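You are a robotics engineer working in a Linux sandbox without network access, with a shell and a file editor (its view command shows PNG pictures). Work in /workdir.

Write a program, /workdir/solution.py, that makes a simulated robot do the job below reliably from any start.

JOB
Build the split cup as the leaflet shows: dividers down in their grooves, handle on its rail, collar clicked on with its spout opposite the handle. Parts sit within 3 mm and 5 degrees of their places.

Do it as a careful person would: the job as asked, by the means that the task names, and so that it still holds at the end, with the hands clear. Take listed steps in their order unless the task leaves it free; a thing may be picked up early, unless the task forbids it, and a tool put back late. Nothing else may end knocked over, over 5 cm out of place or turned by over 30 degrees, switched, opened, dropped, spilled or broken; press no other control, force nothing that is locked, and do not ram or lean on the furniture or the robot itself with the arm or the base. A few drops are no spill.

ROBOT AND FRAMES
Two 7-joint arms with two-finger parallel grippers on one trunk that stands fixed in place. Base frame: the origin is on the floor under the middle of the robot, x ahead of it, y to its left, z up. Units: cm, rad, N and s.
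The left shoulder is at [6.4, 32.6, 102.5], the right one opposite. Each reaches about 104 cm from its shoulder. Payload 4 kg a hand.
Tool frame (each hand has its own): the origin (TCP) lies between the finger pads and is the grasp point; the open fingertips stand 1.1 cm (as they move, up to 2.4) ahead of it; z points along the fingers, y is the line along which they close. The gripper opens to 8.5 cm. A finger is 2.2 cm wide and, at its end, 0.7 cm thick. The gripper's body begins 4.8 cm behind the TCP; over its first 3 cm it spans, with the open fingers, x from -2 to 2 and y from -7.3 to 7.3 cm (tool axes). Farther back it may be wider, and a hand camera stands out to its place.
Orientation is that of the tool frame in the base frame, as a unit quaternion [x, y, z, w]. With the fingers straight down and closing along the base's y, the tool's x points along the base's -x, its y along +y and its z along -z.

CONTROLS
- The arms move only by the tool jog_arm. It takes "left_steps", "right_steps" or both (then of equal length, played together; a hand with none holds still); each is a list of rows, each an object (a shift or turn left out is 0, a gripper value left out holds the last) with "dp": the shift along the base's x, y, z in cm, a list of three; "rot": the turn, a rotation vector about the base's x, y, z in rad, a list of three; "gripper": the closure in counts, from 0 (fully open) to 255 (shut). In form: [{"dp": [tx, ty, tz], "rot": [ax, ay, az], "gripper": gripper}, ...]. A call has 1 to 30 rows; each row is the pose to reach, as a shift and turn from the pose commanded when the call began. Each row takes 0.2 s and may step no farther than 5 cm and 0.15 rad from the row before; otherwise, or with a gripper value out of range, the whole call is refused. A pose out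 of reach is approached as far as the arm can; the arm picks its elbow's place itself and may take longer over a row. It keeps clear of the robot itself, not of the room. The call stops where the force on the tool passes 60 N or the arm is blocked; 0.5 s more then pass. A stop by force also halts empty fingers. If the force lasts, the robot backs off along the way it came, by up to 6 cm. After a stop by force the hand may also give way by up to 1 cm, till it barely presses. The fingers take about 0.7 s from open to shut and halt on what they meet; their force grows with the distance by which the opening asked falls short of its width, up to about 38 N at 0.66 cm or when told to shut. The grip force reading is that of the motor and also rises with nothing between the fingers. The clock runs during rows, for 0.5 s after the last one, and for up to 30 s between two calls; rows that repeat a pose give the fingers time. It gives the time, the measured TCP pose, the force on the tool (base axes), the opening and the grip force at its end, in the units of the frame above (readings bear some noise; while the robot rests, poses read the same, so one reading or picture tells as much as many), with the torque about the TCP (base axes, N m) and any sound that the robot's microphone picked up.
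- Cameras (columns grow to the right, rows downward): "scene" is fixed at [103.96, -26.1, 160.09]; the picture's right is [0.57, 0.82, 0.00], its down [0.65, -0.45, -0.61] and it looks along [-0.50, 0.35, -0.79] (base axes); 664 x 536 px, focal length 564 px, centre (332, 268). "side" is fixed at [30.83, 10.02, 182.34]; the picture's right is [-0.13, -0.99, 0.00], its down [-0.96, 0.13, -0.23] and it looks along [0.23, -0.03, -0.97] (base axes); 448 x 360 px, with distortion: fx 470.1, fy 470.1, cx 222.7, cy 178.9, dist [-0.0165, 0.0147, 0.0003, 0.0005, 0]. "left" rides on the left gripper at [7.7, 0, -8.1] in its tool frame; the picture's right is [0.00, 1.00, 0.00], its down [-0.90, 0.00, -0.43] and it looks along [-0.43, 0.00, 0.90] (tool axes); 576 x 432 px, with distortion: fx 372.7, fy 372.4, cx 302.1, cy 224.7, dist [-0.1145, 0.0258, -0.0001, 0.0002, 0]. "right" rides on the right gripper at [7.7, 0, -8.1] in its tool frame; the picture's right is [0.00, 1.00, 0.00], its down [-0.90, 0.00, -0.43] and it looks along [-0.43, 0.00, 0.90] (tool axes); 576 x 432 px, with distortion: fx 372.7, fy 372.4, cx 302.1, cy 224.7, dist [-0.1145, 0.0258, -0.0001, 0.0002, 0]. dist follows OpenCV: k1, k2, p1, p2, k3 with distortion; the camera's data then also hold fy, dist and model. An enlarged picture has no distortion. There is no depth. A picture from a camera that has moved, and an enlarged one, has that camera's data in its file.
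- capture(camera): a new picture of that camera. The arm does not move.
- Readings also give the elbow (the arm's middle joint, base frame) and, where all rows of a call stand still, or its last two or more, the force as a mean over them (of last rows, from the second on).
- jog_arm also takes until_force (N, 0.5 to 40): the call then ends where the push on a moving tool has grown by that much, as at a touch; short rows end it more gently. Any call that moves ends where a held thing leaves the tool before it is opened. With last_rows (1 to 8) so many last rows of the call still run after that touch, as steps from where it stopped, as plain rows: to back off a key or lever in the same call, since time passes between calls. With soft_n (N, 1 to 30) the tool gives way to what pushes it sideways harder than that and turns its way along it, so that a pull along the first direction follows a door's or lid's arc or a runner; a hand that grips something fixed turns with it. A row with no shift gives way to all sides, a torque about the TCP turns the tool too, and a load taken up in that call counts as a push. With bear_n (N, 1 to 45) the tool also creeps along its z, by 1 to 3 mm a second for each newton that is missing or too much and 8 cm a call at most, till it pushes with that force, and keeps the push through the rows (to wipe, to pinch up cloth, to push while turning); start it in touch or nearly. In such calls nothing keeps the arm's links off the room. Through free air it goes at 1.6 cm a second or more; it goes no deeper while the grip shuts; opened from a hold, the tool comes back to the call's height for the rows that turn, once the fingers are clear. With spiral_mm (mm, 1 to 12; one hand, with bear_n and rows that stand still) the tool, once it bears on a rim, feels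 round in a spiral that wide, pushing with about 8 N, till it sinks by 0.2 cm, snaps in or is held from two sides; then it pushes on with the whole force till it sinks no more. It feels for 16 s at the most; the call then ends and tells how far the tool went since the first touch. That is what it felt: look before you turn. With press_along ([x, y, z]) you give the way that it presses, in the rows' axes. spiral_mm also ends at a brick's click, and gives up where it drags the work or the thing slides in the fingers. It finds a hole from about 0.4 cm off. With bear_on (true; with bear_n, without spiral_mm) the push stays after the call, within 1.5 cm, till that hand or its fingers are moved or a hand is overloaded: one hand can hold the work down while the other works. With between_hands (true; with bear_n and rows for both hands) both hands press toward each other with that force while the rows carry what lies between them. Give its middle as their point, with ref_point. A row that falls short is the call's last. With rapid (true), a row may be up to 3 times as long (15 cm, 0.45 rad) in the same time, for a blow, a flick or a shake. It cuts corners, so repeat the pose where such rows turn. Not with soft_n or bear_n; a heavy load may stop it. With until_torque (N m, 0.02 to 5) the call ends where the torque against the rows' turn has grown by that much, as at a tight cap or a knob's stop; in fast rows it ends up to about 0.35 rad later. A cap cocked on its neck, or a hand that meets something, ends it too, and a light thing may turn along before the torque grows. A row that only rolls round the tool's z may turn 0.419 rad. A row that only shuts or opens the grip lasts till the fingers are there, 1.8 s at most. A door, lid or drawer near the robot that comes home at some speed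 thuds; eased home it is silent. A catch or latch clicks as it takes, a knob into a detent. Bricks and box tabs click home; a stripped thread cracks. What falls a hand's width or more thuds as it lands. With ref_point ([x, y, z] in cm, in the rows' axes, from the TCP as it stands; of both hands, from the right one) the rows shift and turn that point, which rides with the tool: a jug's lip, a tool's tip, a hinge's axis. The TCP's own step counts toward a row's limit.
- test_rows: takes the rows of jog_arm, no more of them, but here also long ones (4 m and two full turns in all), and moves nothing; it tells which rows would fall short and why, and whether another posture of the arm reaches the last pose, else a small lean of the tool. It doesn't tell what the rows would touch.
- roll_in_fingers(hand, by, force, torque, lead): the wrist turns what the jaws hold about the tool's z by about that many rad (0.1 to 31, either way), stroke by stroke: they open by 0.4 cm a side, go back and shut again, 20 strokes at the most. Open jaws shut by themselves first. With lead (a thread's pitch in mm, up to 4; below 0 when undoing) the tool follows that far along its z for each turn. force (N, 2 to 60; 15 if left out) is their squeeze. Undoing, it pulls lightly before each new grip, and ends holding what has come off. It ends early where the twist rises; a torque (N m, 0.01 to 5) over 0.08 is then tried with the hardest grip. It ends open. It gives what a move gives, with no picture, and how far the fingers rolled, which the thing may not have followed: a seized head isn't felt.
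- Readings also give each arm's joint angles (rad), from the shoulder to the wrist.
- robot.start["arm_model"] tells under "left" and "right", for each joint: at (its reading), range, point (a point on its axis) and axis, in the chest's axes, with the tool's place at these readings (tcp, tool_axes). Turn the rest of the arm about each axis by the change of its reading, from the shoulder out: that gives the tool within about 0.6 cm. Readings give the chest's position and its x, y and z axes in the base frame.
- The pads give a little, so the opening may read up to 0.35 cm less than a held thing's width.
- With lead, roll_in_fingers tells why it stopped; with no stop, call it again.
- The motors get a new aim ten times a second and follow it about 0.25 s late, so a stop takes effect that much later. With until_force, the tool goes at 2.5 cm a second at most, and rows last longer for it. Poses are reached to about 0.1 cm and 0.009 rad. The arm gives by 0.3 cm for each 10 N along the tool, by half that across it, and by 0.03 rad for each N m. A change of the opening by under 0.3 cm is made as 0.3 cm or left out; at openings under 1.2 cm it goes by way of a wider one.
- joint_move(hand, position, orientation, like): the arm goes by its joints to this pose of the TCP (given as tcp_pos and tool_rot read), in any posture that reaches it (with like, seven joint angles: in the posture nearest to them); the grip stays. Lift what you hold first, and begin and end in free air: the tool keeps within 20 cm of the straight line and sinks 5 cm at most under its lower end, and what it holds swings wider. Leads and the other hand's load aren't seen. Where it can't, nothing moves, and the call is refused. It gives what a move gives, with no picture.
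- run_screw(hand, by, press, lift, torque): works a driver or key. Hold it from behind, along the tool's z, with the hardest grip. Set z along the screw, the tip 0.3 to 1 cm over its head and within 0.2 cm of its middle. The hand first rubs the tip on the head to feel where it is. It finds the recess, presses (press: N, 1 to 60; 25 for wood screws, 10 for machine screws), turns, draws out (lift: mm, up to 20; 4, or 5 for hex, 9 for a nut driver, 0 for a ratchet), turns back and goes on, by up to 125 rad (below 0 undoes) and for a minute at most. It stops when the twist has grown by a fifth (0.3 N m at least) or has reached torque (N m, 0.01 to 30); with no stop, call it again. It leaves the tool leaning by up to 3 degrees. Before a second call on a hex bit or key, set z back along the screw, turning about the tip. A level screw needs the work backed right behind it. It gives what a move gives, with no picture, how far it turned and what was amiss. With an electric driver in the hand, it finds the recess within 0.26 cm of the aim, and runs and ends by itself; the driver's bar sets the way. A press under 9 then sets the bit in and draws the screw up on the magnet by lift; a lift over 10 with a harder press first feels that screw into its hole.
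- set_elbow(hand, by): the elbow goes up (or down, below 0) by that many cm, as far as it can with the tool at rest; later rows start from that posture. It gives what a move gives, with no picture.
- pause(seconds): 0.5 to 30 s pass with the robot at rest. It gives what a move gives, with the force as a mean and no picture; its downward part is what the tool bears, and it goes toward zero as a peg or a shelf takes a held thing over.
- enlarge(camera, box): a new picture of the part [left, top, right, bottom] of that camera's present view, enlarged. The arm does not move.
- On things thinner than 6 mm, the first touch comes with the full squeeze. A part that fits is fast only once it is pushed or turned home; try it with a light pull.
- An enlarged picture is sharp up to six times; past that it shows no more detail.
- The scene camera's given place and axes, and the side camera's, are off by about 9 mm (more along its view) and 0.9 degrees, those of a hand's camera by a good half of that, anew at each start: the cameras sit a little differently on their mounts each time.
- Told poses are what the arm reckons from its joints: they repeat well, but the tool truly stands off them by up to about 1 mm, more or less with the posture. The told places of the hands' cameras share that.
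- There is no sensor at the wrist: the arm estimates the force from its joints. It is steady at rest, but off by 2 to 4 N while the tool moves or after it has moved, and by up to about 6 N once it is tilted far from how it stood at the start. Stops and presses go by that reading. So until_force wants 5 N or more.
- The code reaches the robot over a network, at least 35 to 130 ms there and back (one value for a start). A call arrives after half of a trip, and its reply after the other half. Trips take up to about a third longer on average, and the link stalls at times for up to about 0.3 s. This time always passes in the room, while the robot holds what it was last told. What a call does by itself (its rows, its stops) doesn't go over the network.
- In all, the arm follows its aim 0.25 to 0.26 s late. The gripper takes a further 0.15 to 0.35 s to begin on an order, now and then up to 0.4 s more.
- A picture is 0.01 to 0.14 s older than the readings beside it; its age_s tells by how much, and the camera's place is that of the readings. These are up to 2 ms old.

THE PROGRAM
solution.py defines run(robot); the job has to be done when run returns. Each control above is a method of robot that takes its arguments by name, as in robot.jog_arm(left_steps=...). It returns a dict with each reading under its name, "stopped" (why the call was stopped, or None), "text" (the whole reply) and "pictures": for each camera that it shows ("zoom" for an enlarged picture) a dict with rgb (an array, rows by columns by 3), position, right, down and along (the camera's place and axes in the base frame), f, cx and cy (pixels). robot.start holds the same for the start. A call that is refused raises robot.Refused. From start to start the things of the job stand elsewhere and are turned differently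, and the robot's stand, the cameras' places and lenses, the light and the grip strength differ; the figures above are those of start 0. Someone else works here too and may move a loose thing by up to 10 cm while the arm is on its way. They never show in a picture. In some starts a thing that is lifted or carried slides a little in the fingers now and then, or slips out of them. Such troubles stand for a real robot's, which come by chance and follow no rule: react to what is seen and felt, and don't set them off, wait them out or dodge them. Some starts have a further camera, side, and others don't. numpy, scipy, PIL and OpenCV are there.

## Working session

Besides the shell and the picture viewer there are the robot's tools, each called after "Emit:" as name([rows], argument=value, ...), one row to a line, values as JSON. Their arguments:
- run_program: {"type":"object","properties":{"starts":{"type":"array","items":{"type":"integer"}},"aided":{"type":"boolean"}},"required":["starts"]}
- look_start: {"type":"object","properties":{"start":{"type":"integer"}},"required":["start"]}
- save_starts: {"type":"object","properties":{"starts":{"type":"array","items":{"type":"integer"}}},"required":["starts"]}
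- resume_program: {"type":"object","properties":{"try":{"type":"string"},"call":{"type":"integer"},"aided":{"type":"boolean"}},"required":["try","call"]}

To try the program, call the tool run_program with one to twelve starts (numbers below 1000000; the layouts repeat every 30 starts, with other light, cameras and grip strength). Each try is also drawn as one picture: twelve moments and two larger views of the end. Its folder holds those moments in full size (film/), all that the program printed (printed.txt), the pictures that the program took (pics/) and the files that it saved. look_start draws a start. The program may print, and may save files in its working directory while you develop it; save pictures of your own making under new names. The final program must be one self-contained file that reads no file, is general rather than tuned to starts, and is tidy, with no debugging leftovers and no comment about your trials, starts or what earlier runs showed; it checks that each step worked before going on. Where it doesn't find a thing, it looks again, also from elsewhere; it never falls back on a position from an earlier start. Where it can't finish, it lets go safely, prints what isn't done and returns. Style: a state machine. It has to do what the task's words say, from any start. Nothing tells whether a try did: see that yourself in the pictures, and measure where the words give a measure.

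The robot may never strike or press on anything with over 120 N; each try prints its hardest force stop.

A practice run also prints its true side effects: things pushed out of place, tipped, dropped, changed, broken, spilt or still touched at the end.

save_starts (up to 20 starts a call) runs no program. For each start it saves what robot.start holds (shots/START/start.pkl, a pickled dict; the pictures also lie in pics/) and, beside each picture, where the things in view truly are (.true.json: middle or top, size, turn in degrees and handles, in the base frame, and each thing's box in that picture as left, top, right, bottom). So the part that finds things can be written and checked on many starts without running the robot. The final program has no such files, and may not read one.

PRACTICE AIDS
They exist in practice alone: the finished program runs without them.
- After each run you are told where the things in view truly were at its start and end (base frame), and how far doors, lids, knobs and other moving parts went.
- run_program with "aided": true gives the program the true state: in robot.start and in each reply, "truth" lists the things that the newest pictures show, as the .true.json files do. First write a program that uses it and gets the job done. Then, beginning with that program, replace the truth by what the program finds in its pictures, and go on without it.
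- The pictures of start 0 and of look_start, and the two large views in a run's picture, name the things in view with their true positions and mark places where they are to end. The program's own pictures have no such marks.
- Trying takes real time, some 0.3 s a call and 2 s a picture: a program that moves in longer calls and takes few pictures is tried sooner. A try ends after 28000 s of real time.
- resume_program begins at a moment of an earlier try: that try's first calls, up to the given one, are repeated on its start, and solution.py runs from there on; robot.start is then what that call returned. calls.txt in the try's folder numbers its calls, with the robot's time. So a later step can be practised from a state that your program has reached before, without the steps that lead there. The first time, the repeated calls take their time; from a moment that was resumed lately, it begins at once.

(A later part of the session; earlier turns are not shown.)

```bash
cd /workdir && wc -l src/*.py && cat src/a_geom.py src/b_shape.py src/c_parts.py
```

```text
   93 src/a_geom.py
   80 src/b_shape.py
  134 src/c_parts.py
  242 src/d_fit.py
  174 src/e_find.py
  202 src/f_arm.py
  108 src/g_things.py
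  234 src/h_bench.py
  519 src/i_job.py
 1786 total
import contextlib
import itertools
import math
from dataclasses import dataclass
from typing import NamedTuple

import cv2
import numpy as np
from scipy import ndimage
from scipy.spatial import ConvexHull
from scipy.spatial.distance import cdist
from scipy.spatial.transform import Rotation

# ---------------------------------------------------------------- poses

rad = math.radians
UP = np.array([0.0, 0.0, 1.0])


def unit(v):
    return v / max(np.linalg.norm(v), 1e-12)


def wrap(angle):
    return (angle + math.pi) % (2 * math.pi) - math.pi


def rotvec(matrix):
    return Rotation.from_matrix(matrix[:3, :3]).as_rotvec()


def pose(position=(0, 0, 0), turn=(0, 0, 0)):
    """4x4 pose from a position and a rotation vector."""
    result = np.eye(4)
    result[:3, :3] = Rotation.from_rotvec(np.array(turn, float)).as_matrix()
    result[:3, 3] = position
    return result


def spin(x=0.0, y=0.0, z=0.0):
    return pose(turn=(x, y, z))


def shift(x=0.0, y=0.0, z=0.0):
    return pose((x, y, z))


def inverse(frame):
    return np.linalg.inv(frame)


def apply(frame, points):
    return np.asarray(points, float) @ frame[:3, :3].T + frame[:3, 3]


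def apart(a, b):
    """Distance and angle between two poses."""
    return np.linalg.norm(a[:3, 3] - b[:3, 3]), np.linalg.norm(rotvec(inverse(a) @ b))


def heading_of(v):
    return math.atan2(v[1], v[0])


def toward(angle):
    return np.array([math.cos(angle), math.sin(angle), 0.0])


def angle_between(a, b):
    return math.atan2(np.linalg.norm(np.cross(a, b)), np.dot(a, b))


def swing(a, b):
    """Rotation vector of the shortest turn from direction a to direction b."""
    return unit(np.cross(a, b)) * angle_between(a, b)


def straight(start, target, pace, turns=0):
    """Poses, one for each row, that lead to the target, with so many whole twists on top."""
    lean = swing(start[:3, 2], target[:3, 2])
    twist = rotvec(inverse(pose(turn=lean) @ start) @ target)[2] + 2 * math.pi * turns
    travel = target[:3, 3] - start[:3, 3]
    turning = math.hypot(twist, np.linalg.norm(lean))
    count = max(1, math.ceil(max(np.linalg.norm(travel) / pace, turning / 0.13)))
    return [pose(start[:3, 3] + travel * s, lean * s) @ pose(turn=rotvec(start)) @ spin(z=twist * s)
            for s in np.arange(1, count + 1) / count]


def tool_down(position, heading, pitch=0.0):
    """Fingers down, the camera facing `heading`; pitch swings the fingers that way."""
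    return pose(position, (0, 0, heading)) @ spin(y=math.pi - pitch)


# ---------------------------------------------------------------- shapes

class Shape:
    """A thing as convex solids, which hide what lies behind them, and sampled edges."""

    def __init__(self, channel=(0.33, 0.34, 0.33), outline_only=False):
        self.channel = np.array(channel, np.float32)
        self.outline_only = outline_only
        self.solids = []
        self.planes = np.zeros((0, 8, 4))
        self.points = np.zeros((0, 3))
        self.tangents = np.zeros((0, 3))
        self.dark_sides = np.zeros((0, 3))
        self.radii = np.zeros(0)
        self.groups = np.zeros(0, int)

    def solid(self, corners):
        corners = np.array(corners, float)
        planes = np.unique(ConvexHull(corners).equations.round(6), axis=0)
        self.solids.append(corners)
        self.planes = np.concatenate([self.planes, np.resize(planes, (1, 8, 4))])

    def box(self, xs, ys, zs):
        self.solid(list(itertools.product(xs, ys, zs)))

    def tube(self, radii, zs, start=0.0, end=2 * math.pi, pieces=24):
        for a, b in itertools.pairwise(np.linspace(start, end, pieces + 1)):
            self.solid([toward(t) * r + UP * z for t in (a, b) for r in radii for z in zs])

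    def samples(self, points, tangents, dark_sides, radius, group):
        self.points = np.vstack([self.points, points])
        self.tangents = np.vstack([self.tangents, np.broadcast_to(tangents, points.shape)])
        self.dark_sides = np.vstack([self.dark_sides, np.broadcast_to(dark_sides, points.shape)])
        self.radii = np.r_[self.radii, np.full(len(points), radius)]
        self.groups = np.r_[self.groups, np.full(len(points), group)]

    def line(self, a, b, count, radius=0.0, group=0, dark_side=(0, 0, 0)):
        """A straight edge; `radius` is that of its rounding, about the line from a to b."""
        a, b = np.array(a, float), np.array(b, float)
        share = (np.arange(count)[:, None] + 1) / (count + 1)
        self.samples(a + (b - a) * share, unit(b - a), dark_side, radius, group)

    def arc(self, r, z, count, start=0.0, end=2 * math.pi, group=0, dark_side=0):
        """A round edge; dark_side is 1 where it is darker outside, -1 inside, 0 either."""
        t = start + (end - start) * (np.arange(count) + 0.5) / count
        radial = np.c_[np.cos(t), np.sin(t), np.zeros(count)]
        self.samples(radial * r + UP * z, np.cross(UP, radial), radial * dark_side, 0.0, group)

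    def prism(self, outline, along, counts, radius=0.0):
        """The edges of a closed outline swept by the vector `along`."""
        outline = np.array(outline, float)
        for a, b, count in zip(outline, np.roll(outline, -1, 0), counts):
            self.line(a, b, count, radius)
            self.line(a + along, b + along, count, radius)
            self.line(a, a + along, round(np.linalg.norm(along) * 2.5), radius)

    def crossed(self, eye, points, until):
        """Whether each ray from eye to its point, up to that share of its length, meets a solid."""
        normals, offsets = self.planes[..., :3].reshape(-1, 3), self.planes[..., 3].ravel()
        start = normals @ eye + offsets
        rate = (points - eye) @ normals.T
        rate[np.abs(rate) < 1e-9] = 1e-9
        cut = -start / rate
        grid = (len(points), len(self.planes), 8)
        enter = np.where(rate < 0, cut, 0.0).reshape(grid).max(2)
        leave = np.where(rate > 0, cut, np.inf).reshape(grid).min(2)
        return (enter < np.minimum(leave, np.reshape(until, (-1, 1)))).any(1)

    def distance(self, points):
        """Distance of each point from the nearest solid (a lower bound; negative inside)."""
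        normals, offsets = self.planes[..., :3].reshape(-1, 3), self.planes[..., 3].ravel()
        by_faces = (points @ normals.T + offsets).reshape(len(points), -1, 8).max(2)
        low, high = np.array([(solid.min(0), solid.max(0)) for solid in self.solids]).swapaxes(0, 1)
        by_box = np.linalg.norm(points[:, None] - np.clip(points[:, None], low, high), axis=2)
        return np.where(by_box > 0, np.maximum(by_faces, by_box), by_faces).min(1)

    def corners(self):
        return np.concatenate(self.solids)


# The cup's origin is the middle of its foot; its x points at the rail. Lengths are in cm.
CUP_INNER, CUP_OUTER, CUP_HEIGHT, CUP_FLOOR = 4.19, 4.48, 8.5, 0.4
GROOVES = {"teal": 0.9, "pink": 2.6}
RAIL_X, RAIL_FOOT, RAIL_TOP = 5.05, 1.43, 6.55
RIM, OUTER_RIM, RIBS, RAIL = range(4)
DIVIDER_HEIGHT, DIVIDER_SHOULDER, DIVIDER_HALF, TAB_HALF = 10.6, 7.9, 0.11, 1.3
DIVIDER_WIDTHS = {"teal": 8.0, "pink": 6.2}
HANDLE_HEIGHT = 5.0
COLLAR_INNER, COLLAR_OUTER, COLLAR_SKIRT, COLLAR_HEIGHT = 4.1, 4.42, 1.2, 2.6
RING, SPOUT = range(2)
CHANNELS = {"teal": (-1, 0, 1), "pink": (1, -2, 1), "purple": (0, -1, 1)}


def cup_shape():
    shape = Shape()
    shape.tube((CUP_INNER, CUP_OUTER), (0, CUP_HEIGHT))
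    shape.arc(CUP_INNER, CUP_HEIGHT, 90, group=RIM, dark_side=-1)
    shape.arc(CUP_OUTER, CUP_HEIGHT, 60, group=OUTER_RIM, dark_side=1)
    for mirror in itertools.product((1, -1), (1, -1), (1,)):
        m = np.array(mirror)
        for (groove, end), side in itertools.product(zip(GROOVES.values(), (3.49, 2.59)), (1, -1)):
            near, far = groove + side * 0.145, groove + side * 0.355
            wall = math.sqrt(CUP_INNER ** 2 - far ** 2)
            section = ((near, CUP_FLOOR), (far, CUP_FLOOR), (near, 7.7), (far, 8.27))
            shape.solid([m * (x, y, z) for x in (end, wall) for y, z in section])
            shape.line(m * (end, near, 3), m * (end, near, 7.7), 6, group=RIBS)
            shape.line(m * (end, far, 3), m * (end, far, 8.2), 6, group=RIBS)
    shape.box((4.9, 5.2), (-0.7, 0.7), (RAIL_FOOT, 6.3))
    shape.box((4.4, 4.9), (-0.25, 0.25), (RAIL_FOOT, 6.3))
    shape.box((4.4, 5.62), (-1.04, 1.04), (0.93, RAIL_FOOT))
    for side in (-1, 1):
        for x in (4.9, 5.2):
            shape.line((x, 0.7 * side, RAIL_FOOT), (x, 0.7 * side, 6.3), 16, group=RAIL)
        shape.line((4.5, 1.04 * side, RAIL_FOOT), (5.62, 1.04 * side, RAIL_FOOT), 4, group=RAIL)
    shape.line((5.62, -1.04, 0.93), (5.62, 1.04, 0.93), 7, group=RAIL)
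    return shape


def divider_shape(colour):
    """Origin at the middle of the lower edge, x along the width."""
    shape = Shape(CHANNELS[colour], outline_only=True)
    w, t, tab = DIVIDER_WIDTHS[colour] / 2, DIVIDER_HALF, TAB_HALF
    low, top = DIVIDER_SHOULDER, DIVIDER_HEIGHT
    shape.box((-w, w), (-t, t), (0, low))
    shape.box((-tab, tab), (-t, t), (low, top))
    for y in (-t, t):
        for k in (1, -1):
            shape.line((k * w, y, 0.3), (k * w, y, low), 18)
            shape.line((k * w, y, low), (k * tab, y, low), 7)
            shape.line((k * tab, y, low), (k * tab, y, top - 0.3), 6)
        shape.line((0.2 - w, y, 0), (w - 0.2, y, 0), 14)
        shape.line((0.3 - tab, y, top), (tab - 0.3, y, top), 6)
    return shape


def handle_shape():
    """Origin at the lower end of the slot, x toward the loop."""
    shape = Shape(CHANNELS["purple"], outline_only=True)
    height, rounding = (0, HANDLE_HEIGHT), 0.12
    for k in (1, -1):
        shape.box((-0.45, 0.2), (0.74 * k, 1.04 * k), height)
        shape.box((-0.45, -0.2), (0.33 * k, 0.74 * k), height)
    shape.box((0.2, 0.52), (-1.04, 1.04), height)
    half = [(-0.2, 0.33), (-0.45, 0.33), (-0.45, 1.04), (0.52, 1.04)]
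    outline = [(x, y, 0) for x, y in half] + [(x, -y, 0) for x, y in half[::-1]]
    shape.prism(outline, UP * HANDLE_HEIGHT, (0, 3, 4, 8, 4, 3, 0, 0))
    loop = ((0.52, 0.18), (3.66, 0.18), (3.66, 4.82), (0.52, 4.82),
            (0.52, 4.38), (3.0, 4.38), (3.0, 0.62), (0.52, 0.62))
    for xs, zs in (((0.52, 3.66), (0.18, 0.62)), ((0.52, 3.66), (4.38, 4.82)),
                   ((3.0, 3.66), (0.18, 4.82))):
        shape.box(xs, (-0.675, 0.675), zs)
    shape.prism([(x, -0.675, z) for x, z in loop], np.array([0, 1.35, 0]),
                (10, 14, 10, 0, 6, 8, 6, 0), rounding)
    return shape


def collar_shape():
    """Origin in the middle of the skirt's lower end, x toward the spout."""
    shape = Shape((1, 0, 0))
    inner, outer, skirt, flange, top = COLLAR_INNER, COLLAR_OUTER, COLLAR_SKIRT, 1.53, COLLAR_HEIGHT
    gap, tip, lip = (0.62, 2 * math.pi - 0.62), 6.79, 1.92
    shape.tube((4.58, 4.85), (0.04, skirt))
    shape.tube((inner, 4.83), (skirt, flange))
    shape.tube((inner, outer), (flange, top), *gap, 20)
    shape.solid([(inner, y, z) for y in (-2.2, 2.2) for z in (skirt, flange)]
                + [(tip, y, z) for y in (-0.74, 0.74) for z in (lip, lip + 0.2)])
    for k in (1, -1):
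        shape.solid([(4, k * y, z) for y in (1.92, 2.67) for z in (skirt, top)]
                    + [(tip, k * y, z) for y in (0.43, 0.74) for z in (lip, top)])
        shape.line((4, k * 2.67, top), (tip, k * 0.74, top), 14, group=SPOUT)
        shape.line((4, k * 1.92, top), (tip, k * 0.43, top), 8, group=SPOUT)
        shape.line((4, k * 2.67, skirt), (tip, k * 0.74, lip), 8, group=SPOUT)
    shape.line((tip, -0.74, lip), (tip, 0.74, lip), 5, group=SPOUT)
    shape.arc(inner, top, 60, *gap)
    shape.arc(outer, top, 60, *gap)
    shape.arc(4.83, flange, 40, *gap)
    shape.arc(inner, skirt, 50)
    shape.arc(4.85, 0.04, 60, dark_side=-1)
    shape.arc(4.58, 0.04, 60, dark_side=1)
    return shape


def fingertip(gap):
    """How far the fingertips stand ahead of the TCP at this opening."""
    return 2.4 - 1.3 * (gap / 8.52) ** 2


def hand_shape(gap):
    """The hand in its tool frame, a little oversize, as it hides things from a camera."""
    shape, tip, half = Shape(), fingertip(gap), gap / 2
    for k in (1, -1):
        shape.box((-1.25, 1.25), (k * max(half - 0.08, 0), k * (half + 1.4)), (tip - 4, tip + 0.15))
        shape.solid([(x, k * y, z) for x in (-1.9, 1.9) for y, z in (
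            (half + 0.3, tip - 1.7), (half + 1.8, tip - 1.7), (half + 0.3, -7), (7.5, -5))])
    shape.box((-4.0, 4.0), (-4.5, 4.5), (-30, -7))
    return shape


def hand_spheres(gap):
    """The hand, its camera and the wrist as rows of x, y, z and radius in the tool frame."""
    tip, half = fingertip(gap), gap / 2
    spheres = [(x, k * (half + 0.37), tip - back, 0.42) for k in (1, -1)
               for x in (-0.75, 0, 0.75) for back in (0.4, 1.1, 1.8, 2.5)]
    for k in (1, -1):
        spheres += [(x, k * (half + 0.95), tip - back, 0.35)
                    for x in (-0.4, 0.4) for back in (0.65, 1.3, 2.0, 2.7)]
        spheres += [(0, k * (half + 1.2), tip - 4.2, 1.3), (0, k * (half + 2.2), tip - 5.2, 1.5),
                    (0, k * (half / 2 + 3.2), -4.5, 1.8)]
    spheres += [(0, y, -6.8, 2.0) for y in (-5.3, -2.6, 0, 2.6, 5.3)]
    spheres += [(0, 0, z, 4.7) for z in (-12, -17, -22, -27, -31)]
    spheres += [(8.2, 0, -9.2, 3.1), (5.5, 0, -12, 2.0), (6, 0, -18, 4.5)]
    return np.array(spheres)
```

```bash
cd /workdir && cat src/d_fit.py src/e_find.py
```

```text
# ---------------------------------------------------------------- pictures and model fitting

class View:
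    """An undistorted picture with its camera's told pose and the bodies that may hide things."""

    def __init__(self, picture, mount, blockers=()):
        axes = np.stack([picture["right"], picture["down"], picture["along"]], 1)
        self.told = pose(picture["position"], rotvec(axes))
        self.rgb = np.asarray(picture["rgb"], np.float32)
        self.f = picture["f"]
        self.centre = np.array([picture["cx"], picture["cy"]]) - 0.5
        self.mount = mount
        self.play = np.zeros(6)
        self.looseness = 1.0
        self.blockers = list(blockers)
        self.layers = {}

    @property
    def camera(self):
        return self.told @ self.mount.error @ pose(self.play[:3], self.play[3:])

    def pixels(self, local):
        return self.centre + self.f * local[..., :2] / np.maximum(local[..., 2:], 0.1)

    def project(self, points):
        return self.pixels(apply(inverse(self.camera), points))

    def ray(self, pixel):
        return unit(self.camera[:3, :3] @ np.r_[(pixel - self.centre) / self.f, 1.0])

    def inside(self, pixels, margin=3):
        size = np.array(self.rgb.shape[1::-1])
        return ((pixels > margin) & (pixels < size - 1 - margin)).all(-1)

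    def layer(self, channel, blur):
        key = (tuple(channel), blur)
        if key not in self.layers:
            self.layers[key] = cv2.GaussianBlur(self.rgb @ channel, (0, 0), blur)
        return self.layers[key]

    def unblocked(self, points, owner):
        return in_sight(self.camera[:3, 3], points, [b for b in self.blockers if b[0] is not owner])


def in_sight(eye, points, bodies):
    """Whether each point is clear of all (shape, frame) bodies as seen from the eye."""
    clear = np.ones(len(points), bool)
    for shape, frame in bodies:
        back = inverse(frame)
        clear &= ~shape.crossed(apply(back, eye), apply(back, points), 0.995)
    return clear


class Mount:
    """How a camera truly sits relative to its told pose, and how it sees white."""

    def __init__(self):
        self.error = np.eye(4)
        self.white = None


def lookup(image, pixels):
    pixels = pixels.astype(np.float32)
    return cv2.remap(image, pixels[..., 0], pixels[..., 1], cv2.INTER_LINEAR,
                     borderMode=cv2.BORDER_REPLICATE)


class Edges(NamedTuple):
    """The edges of a shape, or some groups of them, and the shape's place in a model."""

    shape: Shape
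    groups: tuple = None
    place: np.ndarray = np.eye(4)


def visible_edges(edges, frame, view):
    """Edge samples in sight: their points (model frame), picture normals and whether signed.

    A signed normal points to the darker side, or on an outline away from the thing.
    """
    shape, groups, frame = edges.shape, edges.groups, frame @ edges.place
    local = inverse(view.camera) @ frame
    eye = inverse(local)[:3, 3]
    index = np.arange(len(shape.points))
    if groups is not None:
        index = index[np.isin(shape.groups, groups)]
    points, tangents, radii = shape.points[index], shape.tangents[index], shape.radii[index]
    reach = np.linalg.norm(points - eye, axis=1)
    across = np.cross((points - eye) / reach[:, None], tangents)
    openness = np.linalg.norm(across, axis=1)
    across /= np.maximum(openness, 1e-6)[:, None]
    keep = (openness > 0.15) & view.inside(view.pixels(apply(local, points)))
    if shape.outline_only:
        plus = shape.crossed(eye, points + across * 0.015, 9)
        keep &= plus != shape.crossed(eye, points - across * 0.015, 9)
        across[plus] *= -1
        points = points + across * radii[:, None]
        keep &= ~shape.crossed(eye, points + across * 0.15, 9)
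        signed = np.ones(len(points), bool)
    else:
        side = (across * shape.dark_sides[index]).sum(1)
        across[side < 0] *= -1
        signed = side != 0
        keep &= ~(shape.crossed(eye, points + across * 0.03, 1 - 0.15 / reach)
                  & shape.crossed(eye, points - across * 0.03, 1 - 0.15 / reach))
    keep &= view.unblocked(apply(frame, points), shape)
    points, tangents, across = points[keep], tangents[keep], across[keep]
    here = view.pixels(apply(local, points))
    along = view.pixels(apply(local, points + 0.01 * tangents)) - here
    normals = along[:, ::-1] * [1, -1] / np.linalg.norm(along, axis=1, keepdims=True)
    outward = view.pixels(apply(local, points + 0.01 * across)) - here
    normals *= np.where((normals * outward).sum(1) < 0, -1, 1)[:, None]
    return apply(edges.place, points), normals, signed[keep]


def edge_profiles(shape, view, pixels, normals, signed, reach, blur):
    """Edge strength at whole-pixel steps from -reach to reach along each normal."""
    steps = np.arange(-reach - 1, reach + 2)[None, :, None]
    line = pixels[:, None] + normals[:, None] * steps
    along = (normals[:, ::-1] * [1, -1])[:, None] * max(1.5, blur)
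    image = view.layer(shape.channel, blur)
    values = sum(lookup(image, line + k * along) for k in (-1, 0, 1)) / 3
    fall = (values[:, :-2] - values[:, 2:]) * blur
    return np.where(signed[:, None], np.maximum(fall, 0), np.abs(fall))


class Matches:
    """For each edge sample seen in a view, the strongest picture edges within `span` cm."""

    def __init__(self, edges, frame, view, span):
        self.view, shape = view, edges.shape
        self.points, self.normals, signed = visible_edges(edges, frame, view)
        self.scale = view.f / np.linalg.norm(frame[:3, 3] - view.camera[:3, 3])
        if len(self.points) == 0:
            return
        reach = max(4, round(span * self.scale))
        pixels = view.project(apply(frame, self.points))
        blur = 1.0 if reach < 12 else 1.6
        strength = edge_profiles(shape, view, pixels, self.normals, signed, reach, blur)
        before, middle, after = strength[:, :-2], strength[:, 1:-1], strength[:, 2:]
        floor = 6.0 if shape.outline_only else 1.5
        peaks = np.where((middle >= before) & (middle > after) & (middle > floor), middle, 0)
        exact = np.arange(1 - reach, reach) + 0.5 * (before - after) / np.minimum(
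            before - 2 * middle + after, -1e-6)
        best = np.argsort(-peaks, 1)[:, :3]
        peaks = np.take_along_axis(peaks, best, 1)
        self.targets = (pixels * self.normals).sum(1)[:, None] + np.take_along_axis(exact, best, 1)
        self.targets[peaks == 0] = 1e6
        self.trust = peaks / (peaks[:, :1] + floor)

    def misses(self, local, width):
        """Distance in pixels from each sample to its likeliest edge, and a weight for it."""
        miss = (self.view.pixels(local) * self.normals).sum(1)[:, None] - self.targets
        weight = self.trust / (1 + (miss / width) ** 2) ** 2
        pick = weight.argmax(1)[:, None]
        return np.take_along_axis(miss, pick, 1)[:, 0], np.take_along_axis(weight, pick, 1)[:, 0]


FREE = (3.0, 3.0, 3.0, 0.5, 0.5, 0.5)
UPRIGHT = (3.0, 3.0, 3.0, 1e-4, 1e-4, 0.05)
UNTURNED = (3.0, 3.0, 3.0, 1e-4, 1e-4, 1e-4)
TILTED = (3.0, 3.0, 3.0, 0.3, 0.3, 1e-4)
TOLD_SPREAD = (0.025, 0.025, 0.025, 5e-4, 5e-4, 5e-4)
MOUNT_SPREAD = (0.5, 0.5, 1.0, 0.008, 0.008, 0.008)
DAMPING = 2000.0


def fit(model, views, guess, spread, spans, pivot=None, mount=None, register=False):
    """Pose of a model (a list of Edges) that lays it on the pictures, and the share that agrees.

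    `spread` is how far the pose may differ from the guess, along and about the axes of `pivot`
    (a frame in the model). Each picture's told pose has a little play, which `register` keeps.
    With `mount`, that camera's mounting error is fitted too.
    """
    pivot = np.eye(4) if pivot is None else pivot
    frame, agreement = guess @ pivot, 0.0
    for span in spans:
        slack = np.repeat([30 if mount and span > 0.3 else 1, 1], 3)
        told = [TOLD_SPREAD * slack * view.looseness for view in views]
        firmness = np.concatenate([spread, MOUNT_SPREAD] + told) ** -2.0
        found = [Matches(edges, frame @ inverse(pivot), view, span) for view in views for edges in model]
        for narrowing in (0.7, 0.5, 0.35, 0.25, 0.25):
            drift = inverse(guess @ pivot) @ frame
            error = mount.error if mount else np.eye(4)
            state = np.concatenate([drift[:3, 3], rotvec(drift), error[:3, 3], rotvec(error)]
                                   + [view.play for view in views])
            matrix, slope = np.diag(firmness), firmness * state
            agreeing = seen = 0
            for match in [match for match in found if len(match.points)]:
                k, points = views.index(match.view), apply(inverse(pivot), match.points)
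                to_camera = inverse(match.view.camera) @ frame
                local = apply(to_camera, points)
                miss, weight = match.misses(local, max(1.2, narrowing * span * match.scale))
                agreeing += (np.abs(miss) < max(1.3, 0.04 * match.scale)).sum()
                seen += len(miss)
                by_point = np.c_[match.normals, -(match.normals * local[:, :2]).sum(1) / local[:, 2]]
                by_point *= match.view.f / local[:, 2:]
                by_shift = by_point @ to_camera[:3, :3]
                by_camera = -np.c_[by_point, np.cross(local, by_point)]
                rows = np.zeros((len(miss), len(state)))
                rows[:, :6] = np.c_[by_shift, np.cross(points, by_shift)]
                rows[:, 6:12] = by_camera * (match.view.mount is mount)
                rows[:, 12 + 6 * k:18 + 6 * k] = by_camera
                matrix += rows.T @ (rows * weight[:, None])
                slope += rows.T @ (miss * weight)
            matrix[range(3, 6), range(3, 6)] += DAMPING
            step = -np.linalg.solve(matrix, slope)
            frame = frame @ pose(step[:3], step[3:6])
            for view, change in zip(views, step[12:].reshape(-1, 6)):
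                view.play = view.play + change
            if mount:
                mount.error = mount.error @ pose(step[6:9], step[9:12])
            agreement = agreeing / max(seen, 20 * len(views))
    for view in views:
        if register:
            view.told, view.looseness = view.camera @ inverse(view.mount.error), 0.3
        view.play = np.zeros(6)
    return frame @ inverse(pivot), agreement


def best_fit(fits):
    return max(fits, key=lambda result: result[1])


def edge_score(edges, frame, views, blur):
    """Mean edge strength under those of the edges that are in sight at this pose."""
    values = [np.zeros(10)]
    for view in views:
        points, normals, signed = visible_edges(edges, frame, view)
        if len(points):
            pixels = view.project(apply(frame, points))
            strength = edge_profiles(edges.shape, view, pixels, normals, signed, 0, blur)
            values.append(np.sqrt(strength[:, 0]))
    return np.concatenate(values).mean()


def best_turn(model, frame, views, blur=2.0):
    """The pose, turned about its own z, at which the model's edges show most strongly."""
    return max((frame @ spin(z=turn) for turn in np.arange(0, 2 * math.pi, rad(1.5))),
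               key=lambda turned: sum(edge_score(edges, turned, views, blur) for edges in model))


# ---------------------------------------------------------------- finding things

def tint_mask(view, tint):
    """The pixels of a colour, judged against the white of the table."""
    if "tints" not in view.layers:
        logs = np.log(cv2.GaussianBlur(view.rgb, (0, 0), 0.8) + 4)
        light = logs.mean(2)
        pale = (light > np.percentile(light, 55)) & (np.ptp(logs, axis=2) < 0.35) & (light < 5.5)
        if view.mount.white is None:
            view.mount.white = np.median(logs[pale], 0)
        view.layers["tints"] = logs - view.mount.white
    logs = view.layers["tints"]
    red, blue, light = logs[..., 0] - logs[..., 1], logs[..., 2] - logs[..., 1], logs.mean(2)
    if tint == "teal":
        mask = (red < -0.33) & (blue > -0.1) & (blue < 0.35)
    elif tint == "pink":
        mask = (red > 0.55) & (blue > 0.1) & (red > blue)
    elif tint == "purple":
        mask = (blue > 0.35) & (blue > red + 0.2) & (red > -0.05)
    elif tint == "grey":
        mask = (blue - red > 0.04) & (np.abs(red + 0.1) < 0.12) & (light < -0.25) & (light > -1.9)
        mask = ndimage.binary_opening(ndimage.binary_closing(mask, iterations=1), iterations=1)
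    else:
        mask = (blue - red < -0.3) & (blue < -0.15)
    return mask


def open_pixels(view):
    """The pixels in which the camera's own fingers are not in the way."""
    if "open" not in view.layers:
        mask = np.ones(view.rgb.shape[:2], np.uint8)
        shape, frame = view.blockers[0]
        for corners in shape.solids:
            local = apply(inverse(view.camera) @ frame, corners)
            if local[:, 2].min() > 0.5:
                cv2.fillConvexPoly(mask, cv2.convexHull(view.pixels(local).astype(np.int32)), 0)
        view.layers["open"] = cv2.erode(mask, np.ones((15, 15), np.uint8)).astype(np.float32)
    return view.layers["open"]


class Grid:
    """Square cells over a level area; the first index runs along x."""

    def __init__(self, low, high, cell):
        self.low, self.cell = np.array(low[:2], float), cell
        self.size = np.ceil((np.array(high[:2]) - self.low) / cell).astype(int) + 1
        self.x, self.y = self.low[:, None, None] + cell * np.indices(self.size)

    def warp(self, view, image, z):
        """What the view shows of the level plane at height z; 0 outside the picture."""
        cells = np.array([[0, self.cell, self.low[0]], [self.cell, 0, self.low[1]], [0, 0, z], [0, 0, 1]])
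        lens = np.array([[view.f, 0, view.centre[0]], [0, view.f, view.centre[1]], [0, 0, 1]])
        return cv2.warpPerspective(image, lens @ (inverse(view.camera) @ cells)[:3], self.size[::-1],
                                   flags=cv2.INTER_LINEAR | cv2.WARP_INVERSE_MAP)

    def blend(self, views, images, z, doubt):
        """The mean over the views that see each cell, less where few of them do."""
        total = sum(self.warp(v, image * open_pixels(v), z) for v, image in zip(views, images))
        return total / (sum(self.warp(v, open_pixels(v), z) for v in views) + doubt)

    def peak(self, score):
        index = np.unravel_index(score.argmax(), score.shape)
        return float(score[index]), self.x[index], self.y[index]


def find_leaflet(pairs):
    """The sloping plane of the leaflet's print as (normal toward the robot, offset), or None."""
    sift, points = cv2.SIFT_create(), []
    for pair in pairs:
        (marks_a, codes_a), (marks_b, codes_b) = [
            sift.detectAndCompute(v.rgb.mean(2).astype(np.uint8), open_pixels(v).astype(np.uint8))
            for v in pair]
        if min(len(marks_a), len(marks_b)) < 2:
            continue
        eye_a, eye_b = (view.camera[:3, 3] for view in pair)
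        for best, second in cv2.BFMatcher().knnMatch(codes_a, codes_b, k=2):
            rays = np.c_[pair[0].ray(marks_a[best.queryIdx].pt), -pair[1].ray(marks_b[best.trainIdx].pt)]
            depth = np.linalg.lstsq(rays, eye_b - eye_a, rcond=None)[0]
            meets = np.linalg.norm(rays @ depth - (eye_b - eye_a)) < 0.5 and 15 < depth[0] < 100
            if best.distance < 0.8 * second.distance and meets:
                points.append(eye_a + rays[:, 0] * depth[0])
    if len(points) < 25:
        return None
    points, chance, inliers = np.array(points), np.random.default_rng(0), []
    for a, b, c in points[chance.integers(len(points), size=(3000, 3))]:
        normal = unit(np.cross(b - a, c - a))
        if abs(normal[0]) > 0.6:
            inliers = max(inliers, points[np.abs((points - a) @ normal) < 0.7], key=len)
    if len(inliers) < 25:
        return None
    middle = inliers.mean(0)
    normal = np.linalg.svd(inliers - middle, full_matrices=False)[2][2]
    normal *= -np.sign(normal[0])
    return normal, -normal @ middle


def find_rim(views, grid, heights):
    """Score and middle of the likeliest sharp ring of the cup's size that is darker inside."""
    reach = round((CUP_INNER + 1.5) / grid.cell)
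    offsets = np.indices((2 * reach + 1,) * 2) - reach
    radii = np.maximum(np.hypot(*offsets), 1)
    sharp, soft = (np.exp(-0.5 * ((radii * grid.cell - CUP_INNER) / w) ** 2) for w in (0.15, 0.6))
    kernels = (offsets / radii * (sharp / sharp.sum() - 0.8 * soft / soft.sum())).astype(np.float32)
    greys = [np.log(cv2.GaussianBlur(view.rgb.mean(2), (0, 0), 0.7) + 4) for view in views]
    found = []
    for z in heights:
        total = seen = 0
        for view, grey in zip(views, greys):
            valid = ndimage.minimum_filter(grid.warp(view, open_pixels(view), z), 3)
            slope = np.array(np.gradient(grid.warp(view, grey, z)))
            slope *= valid / (np.hypot(*slope) + 0.05)
            score = sum(cv2.filter2D(s, -1, kernel) for s, kernel in zip(slope, kernels))
            total, seen = total + ndimage.maximum_filter(score, 5), seen + valid
        value, x, y = grid.peak(cv2.blur(total, (3, 3)) / (cv2.blur(seen, (reach, reach)) + 1))
        found.append((value, np.array([x, y, z])))
    return max(found, key=lambda entry: entry[0])


def centre_on_rim(view, cup):
    """Gives the view the play that lays the rim which it shows on the rim of the cup's pose."""
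    rim = apply(cup, UP * CUP_HEIGHT)
    _, seen = find_rim([view], Grid(rim - 8, rim + 8, 0.15), rim[2] + np.arange(-2, 2.1, 0.5))
    view.play[:3] = (rim - seen) @ view.camera[:3, :3]


def find_table_edge(views, grid, z):
    """The x of the long line where the picture turns lighter toward the things."""
    slopes = []
    for view in views:
        valid = ndimage.minimum_filter(grid.warp(view, open_pixels(view), z), 5) > 0.99
        slope = np.gradient(grid.warp(view, np.log(view.rgb[..., 2] + 4), z), axis=0)
        slopes.append(np.percentile(np.where(valid, slope, 0), 40, axis=1))
    strength = np.sum(np.maximum(slopes, 0), 0)
    return grid.x[np.flatnonzero(strength > 0.35 * strength.max())[-1], 0]


def fill_boards(wood):
    """The mask with each large patch filled to the rectangle round it and the rest left out."""
    filled = np.zeros(wood.shape, np.uint8)
    patches, count = ndimage.label(ndimage.binary_opening(wood, iterations=2))
    for label in range(1, count + 1):
        cells = np.argwhere(patches == label)[:, ::-1].astype(np.int32)
        if len(cells) > 150:
            cv2.fillConvexPoly(filled, cv2.boxPoints(cv2.minAreaRect(cells)).round().astype(np.int32), 1)
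    return filled > 0


def search(shape, tint, rests, views, grid, allowed=True):
    """Resting poses, best first with their scores, at which the shape's edges meet colour borders.

    `rests` are the ways of lying about the grid's origin; each is tried at every turn and cell.
    """
    middle = np.r_[grid.x.mean(), grid.y.mean(), rests[0][2, 3]]
    nearness = []
    for view in views:
        mask = tint_mask(view, tint)
        border = mask & ~ndimage.binary_erosion(mask, border_value=1)
        width = 1.3 * grid.cell * view.f / np.linalg.norm(middle - view.camera[:3, 3])
        distance = cv2.distanceTransform((~border).astype(np.uint8), cv2.DIST_L2, 3)
        nearness.append(1 / (1 + (np.minimum(distance, 500) / width) ** 2))
    points = shape.points[::max(1, len(shape.points) // 80)]
    pad, levels, found = math.ceil(np.linalg.norm(points, axis=1).max() / grid.cell) + 1, {}, []
    wide = Grid(grid.low - pad * grid.cell, grid.low + (grid.size + pad) * grid.cell, grid.cell)
    for rest, turn in itertools.product(rests, np.arange(0, 2 * math.pi, rad(10))):
        frame, score = spin(z=turn) @ rest, np.zeros(grid.size, np.float32)
        for x, y, z in np.round(apply(frame, points) / grid.cell).astype(int) + (pad, pad, 0):
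            if z not in levels:
                levels[z] = wide.blend(views, nearness, z * grid.cell, doubt=0.5)
            score += levels[z][x:x + grid.size[0], y:y + grid.size[1]]
        value, x, y = grid.peak(score * allowed / len(points))
        found.append((value, shift(x, y) @ frame))
    return sorted(found, key=lambda entry: -entry[0])
```

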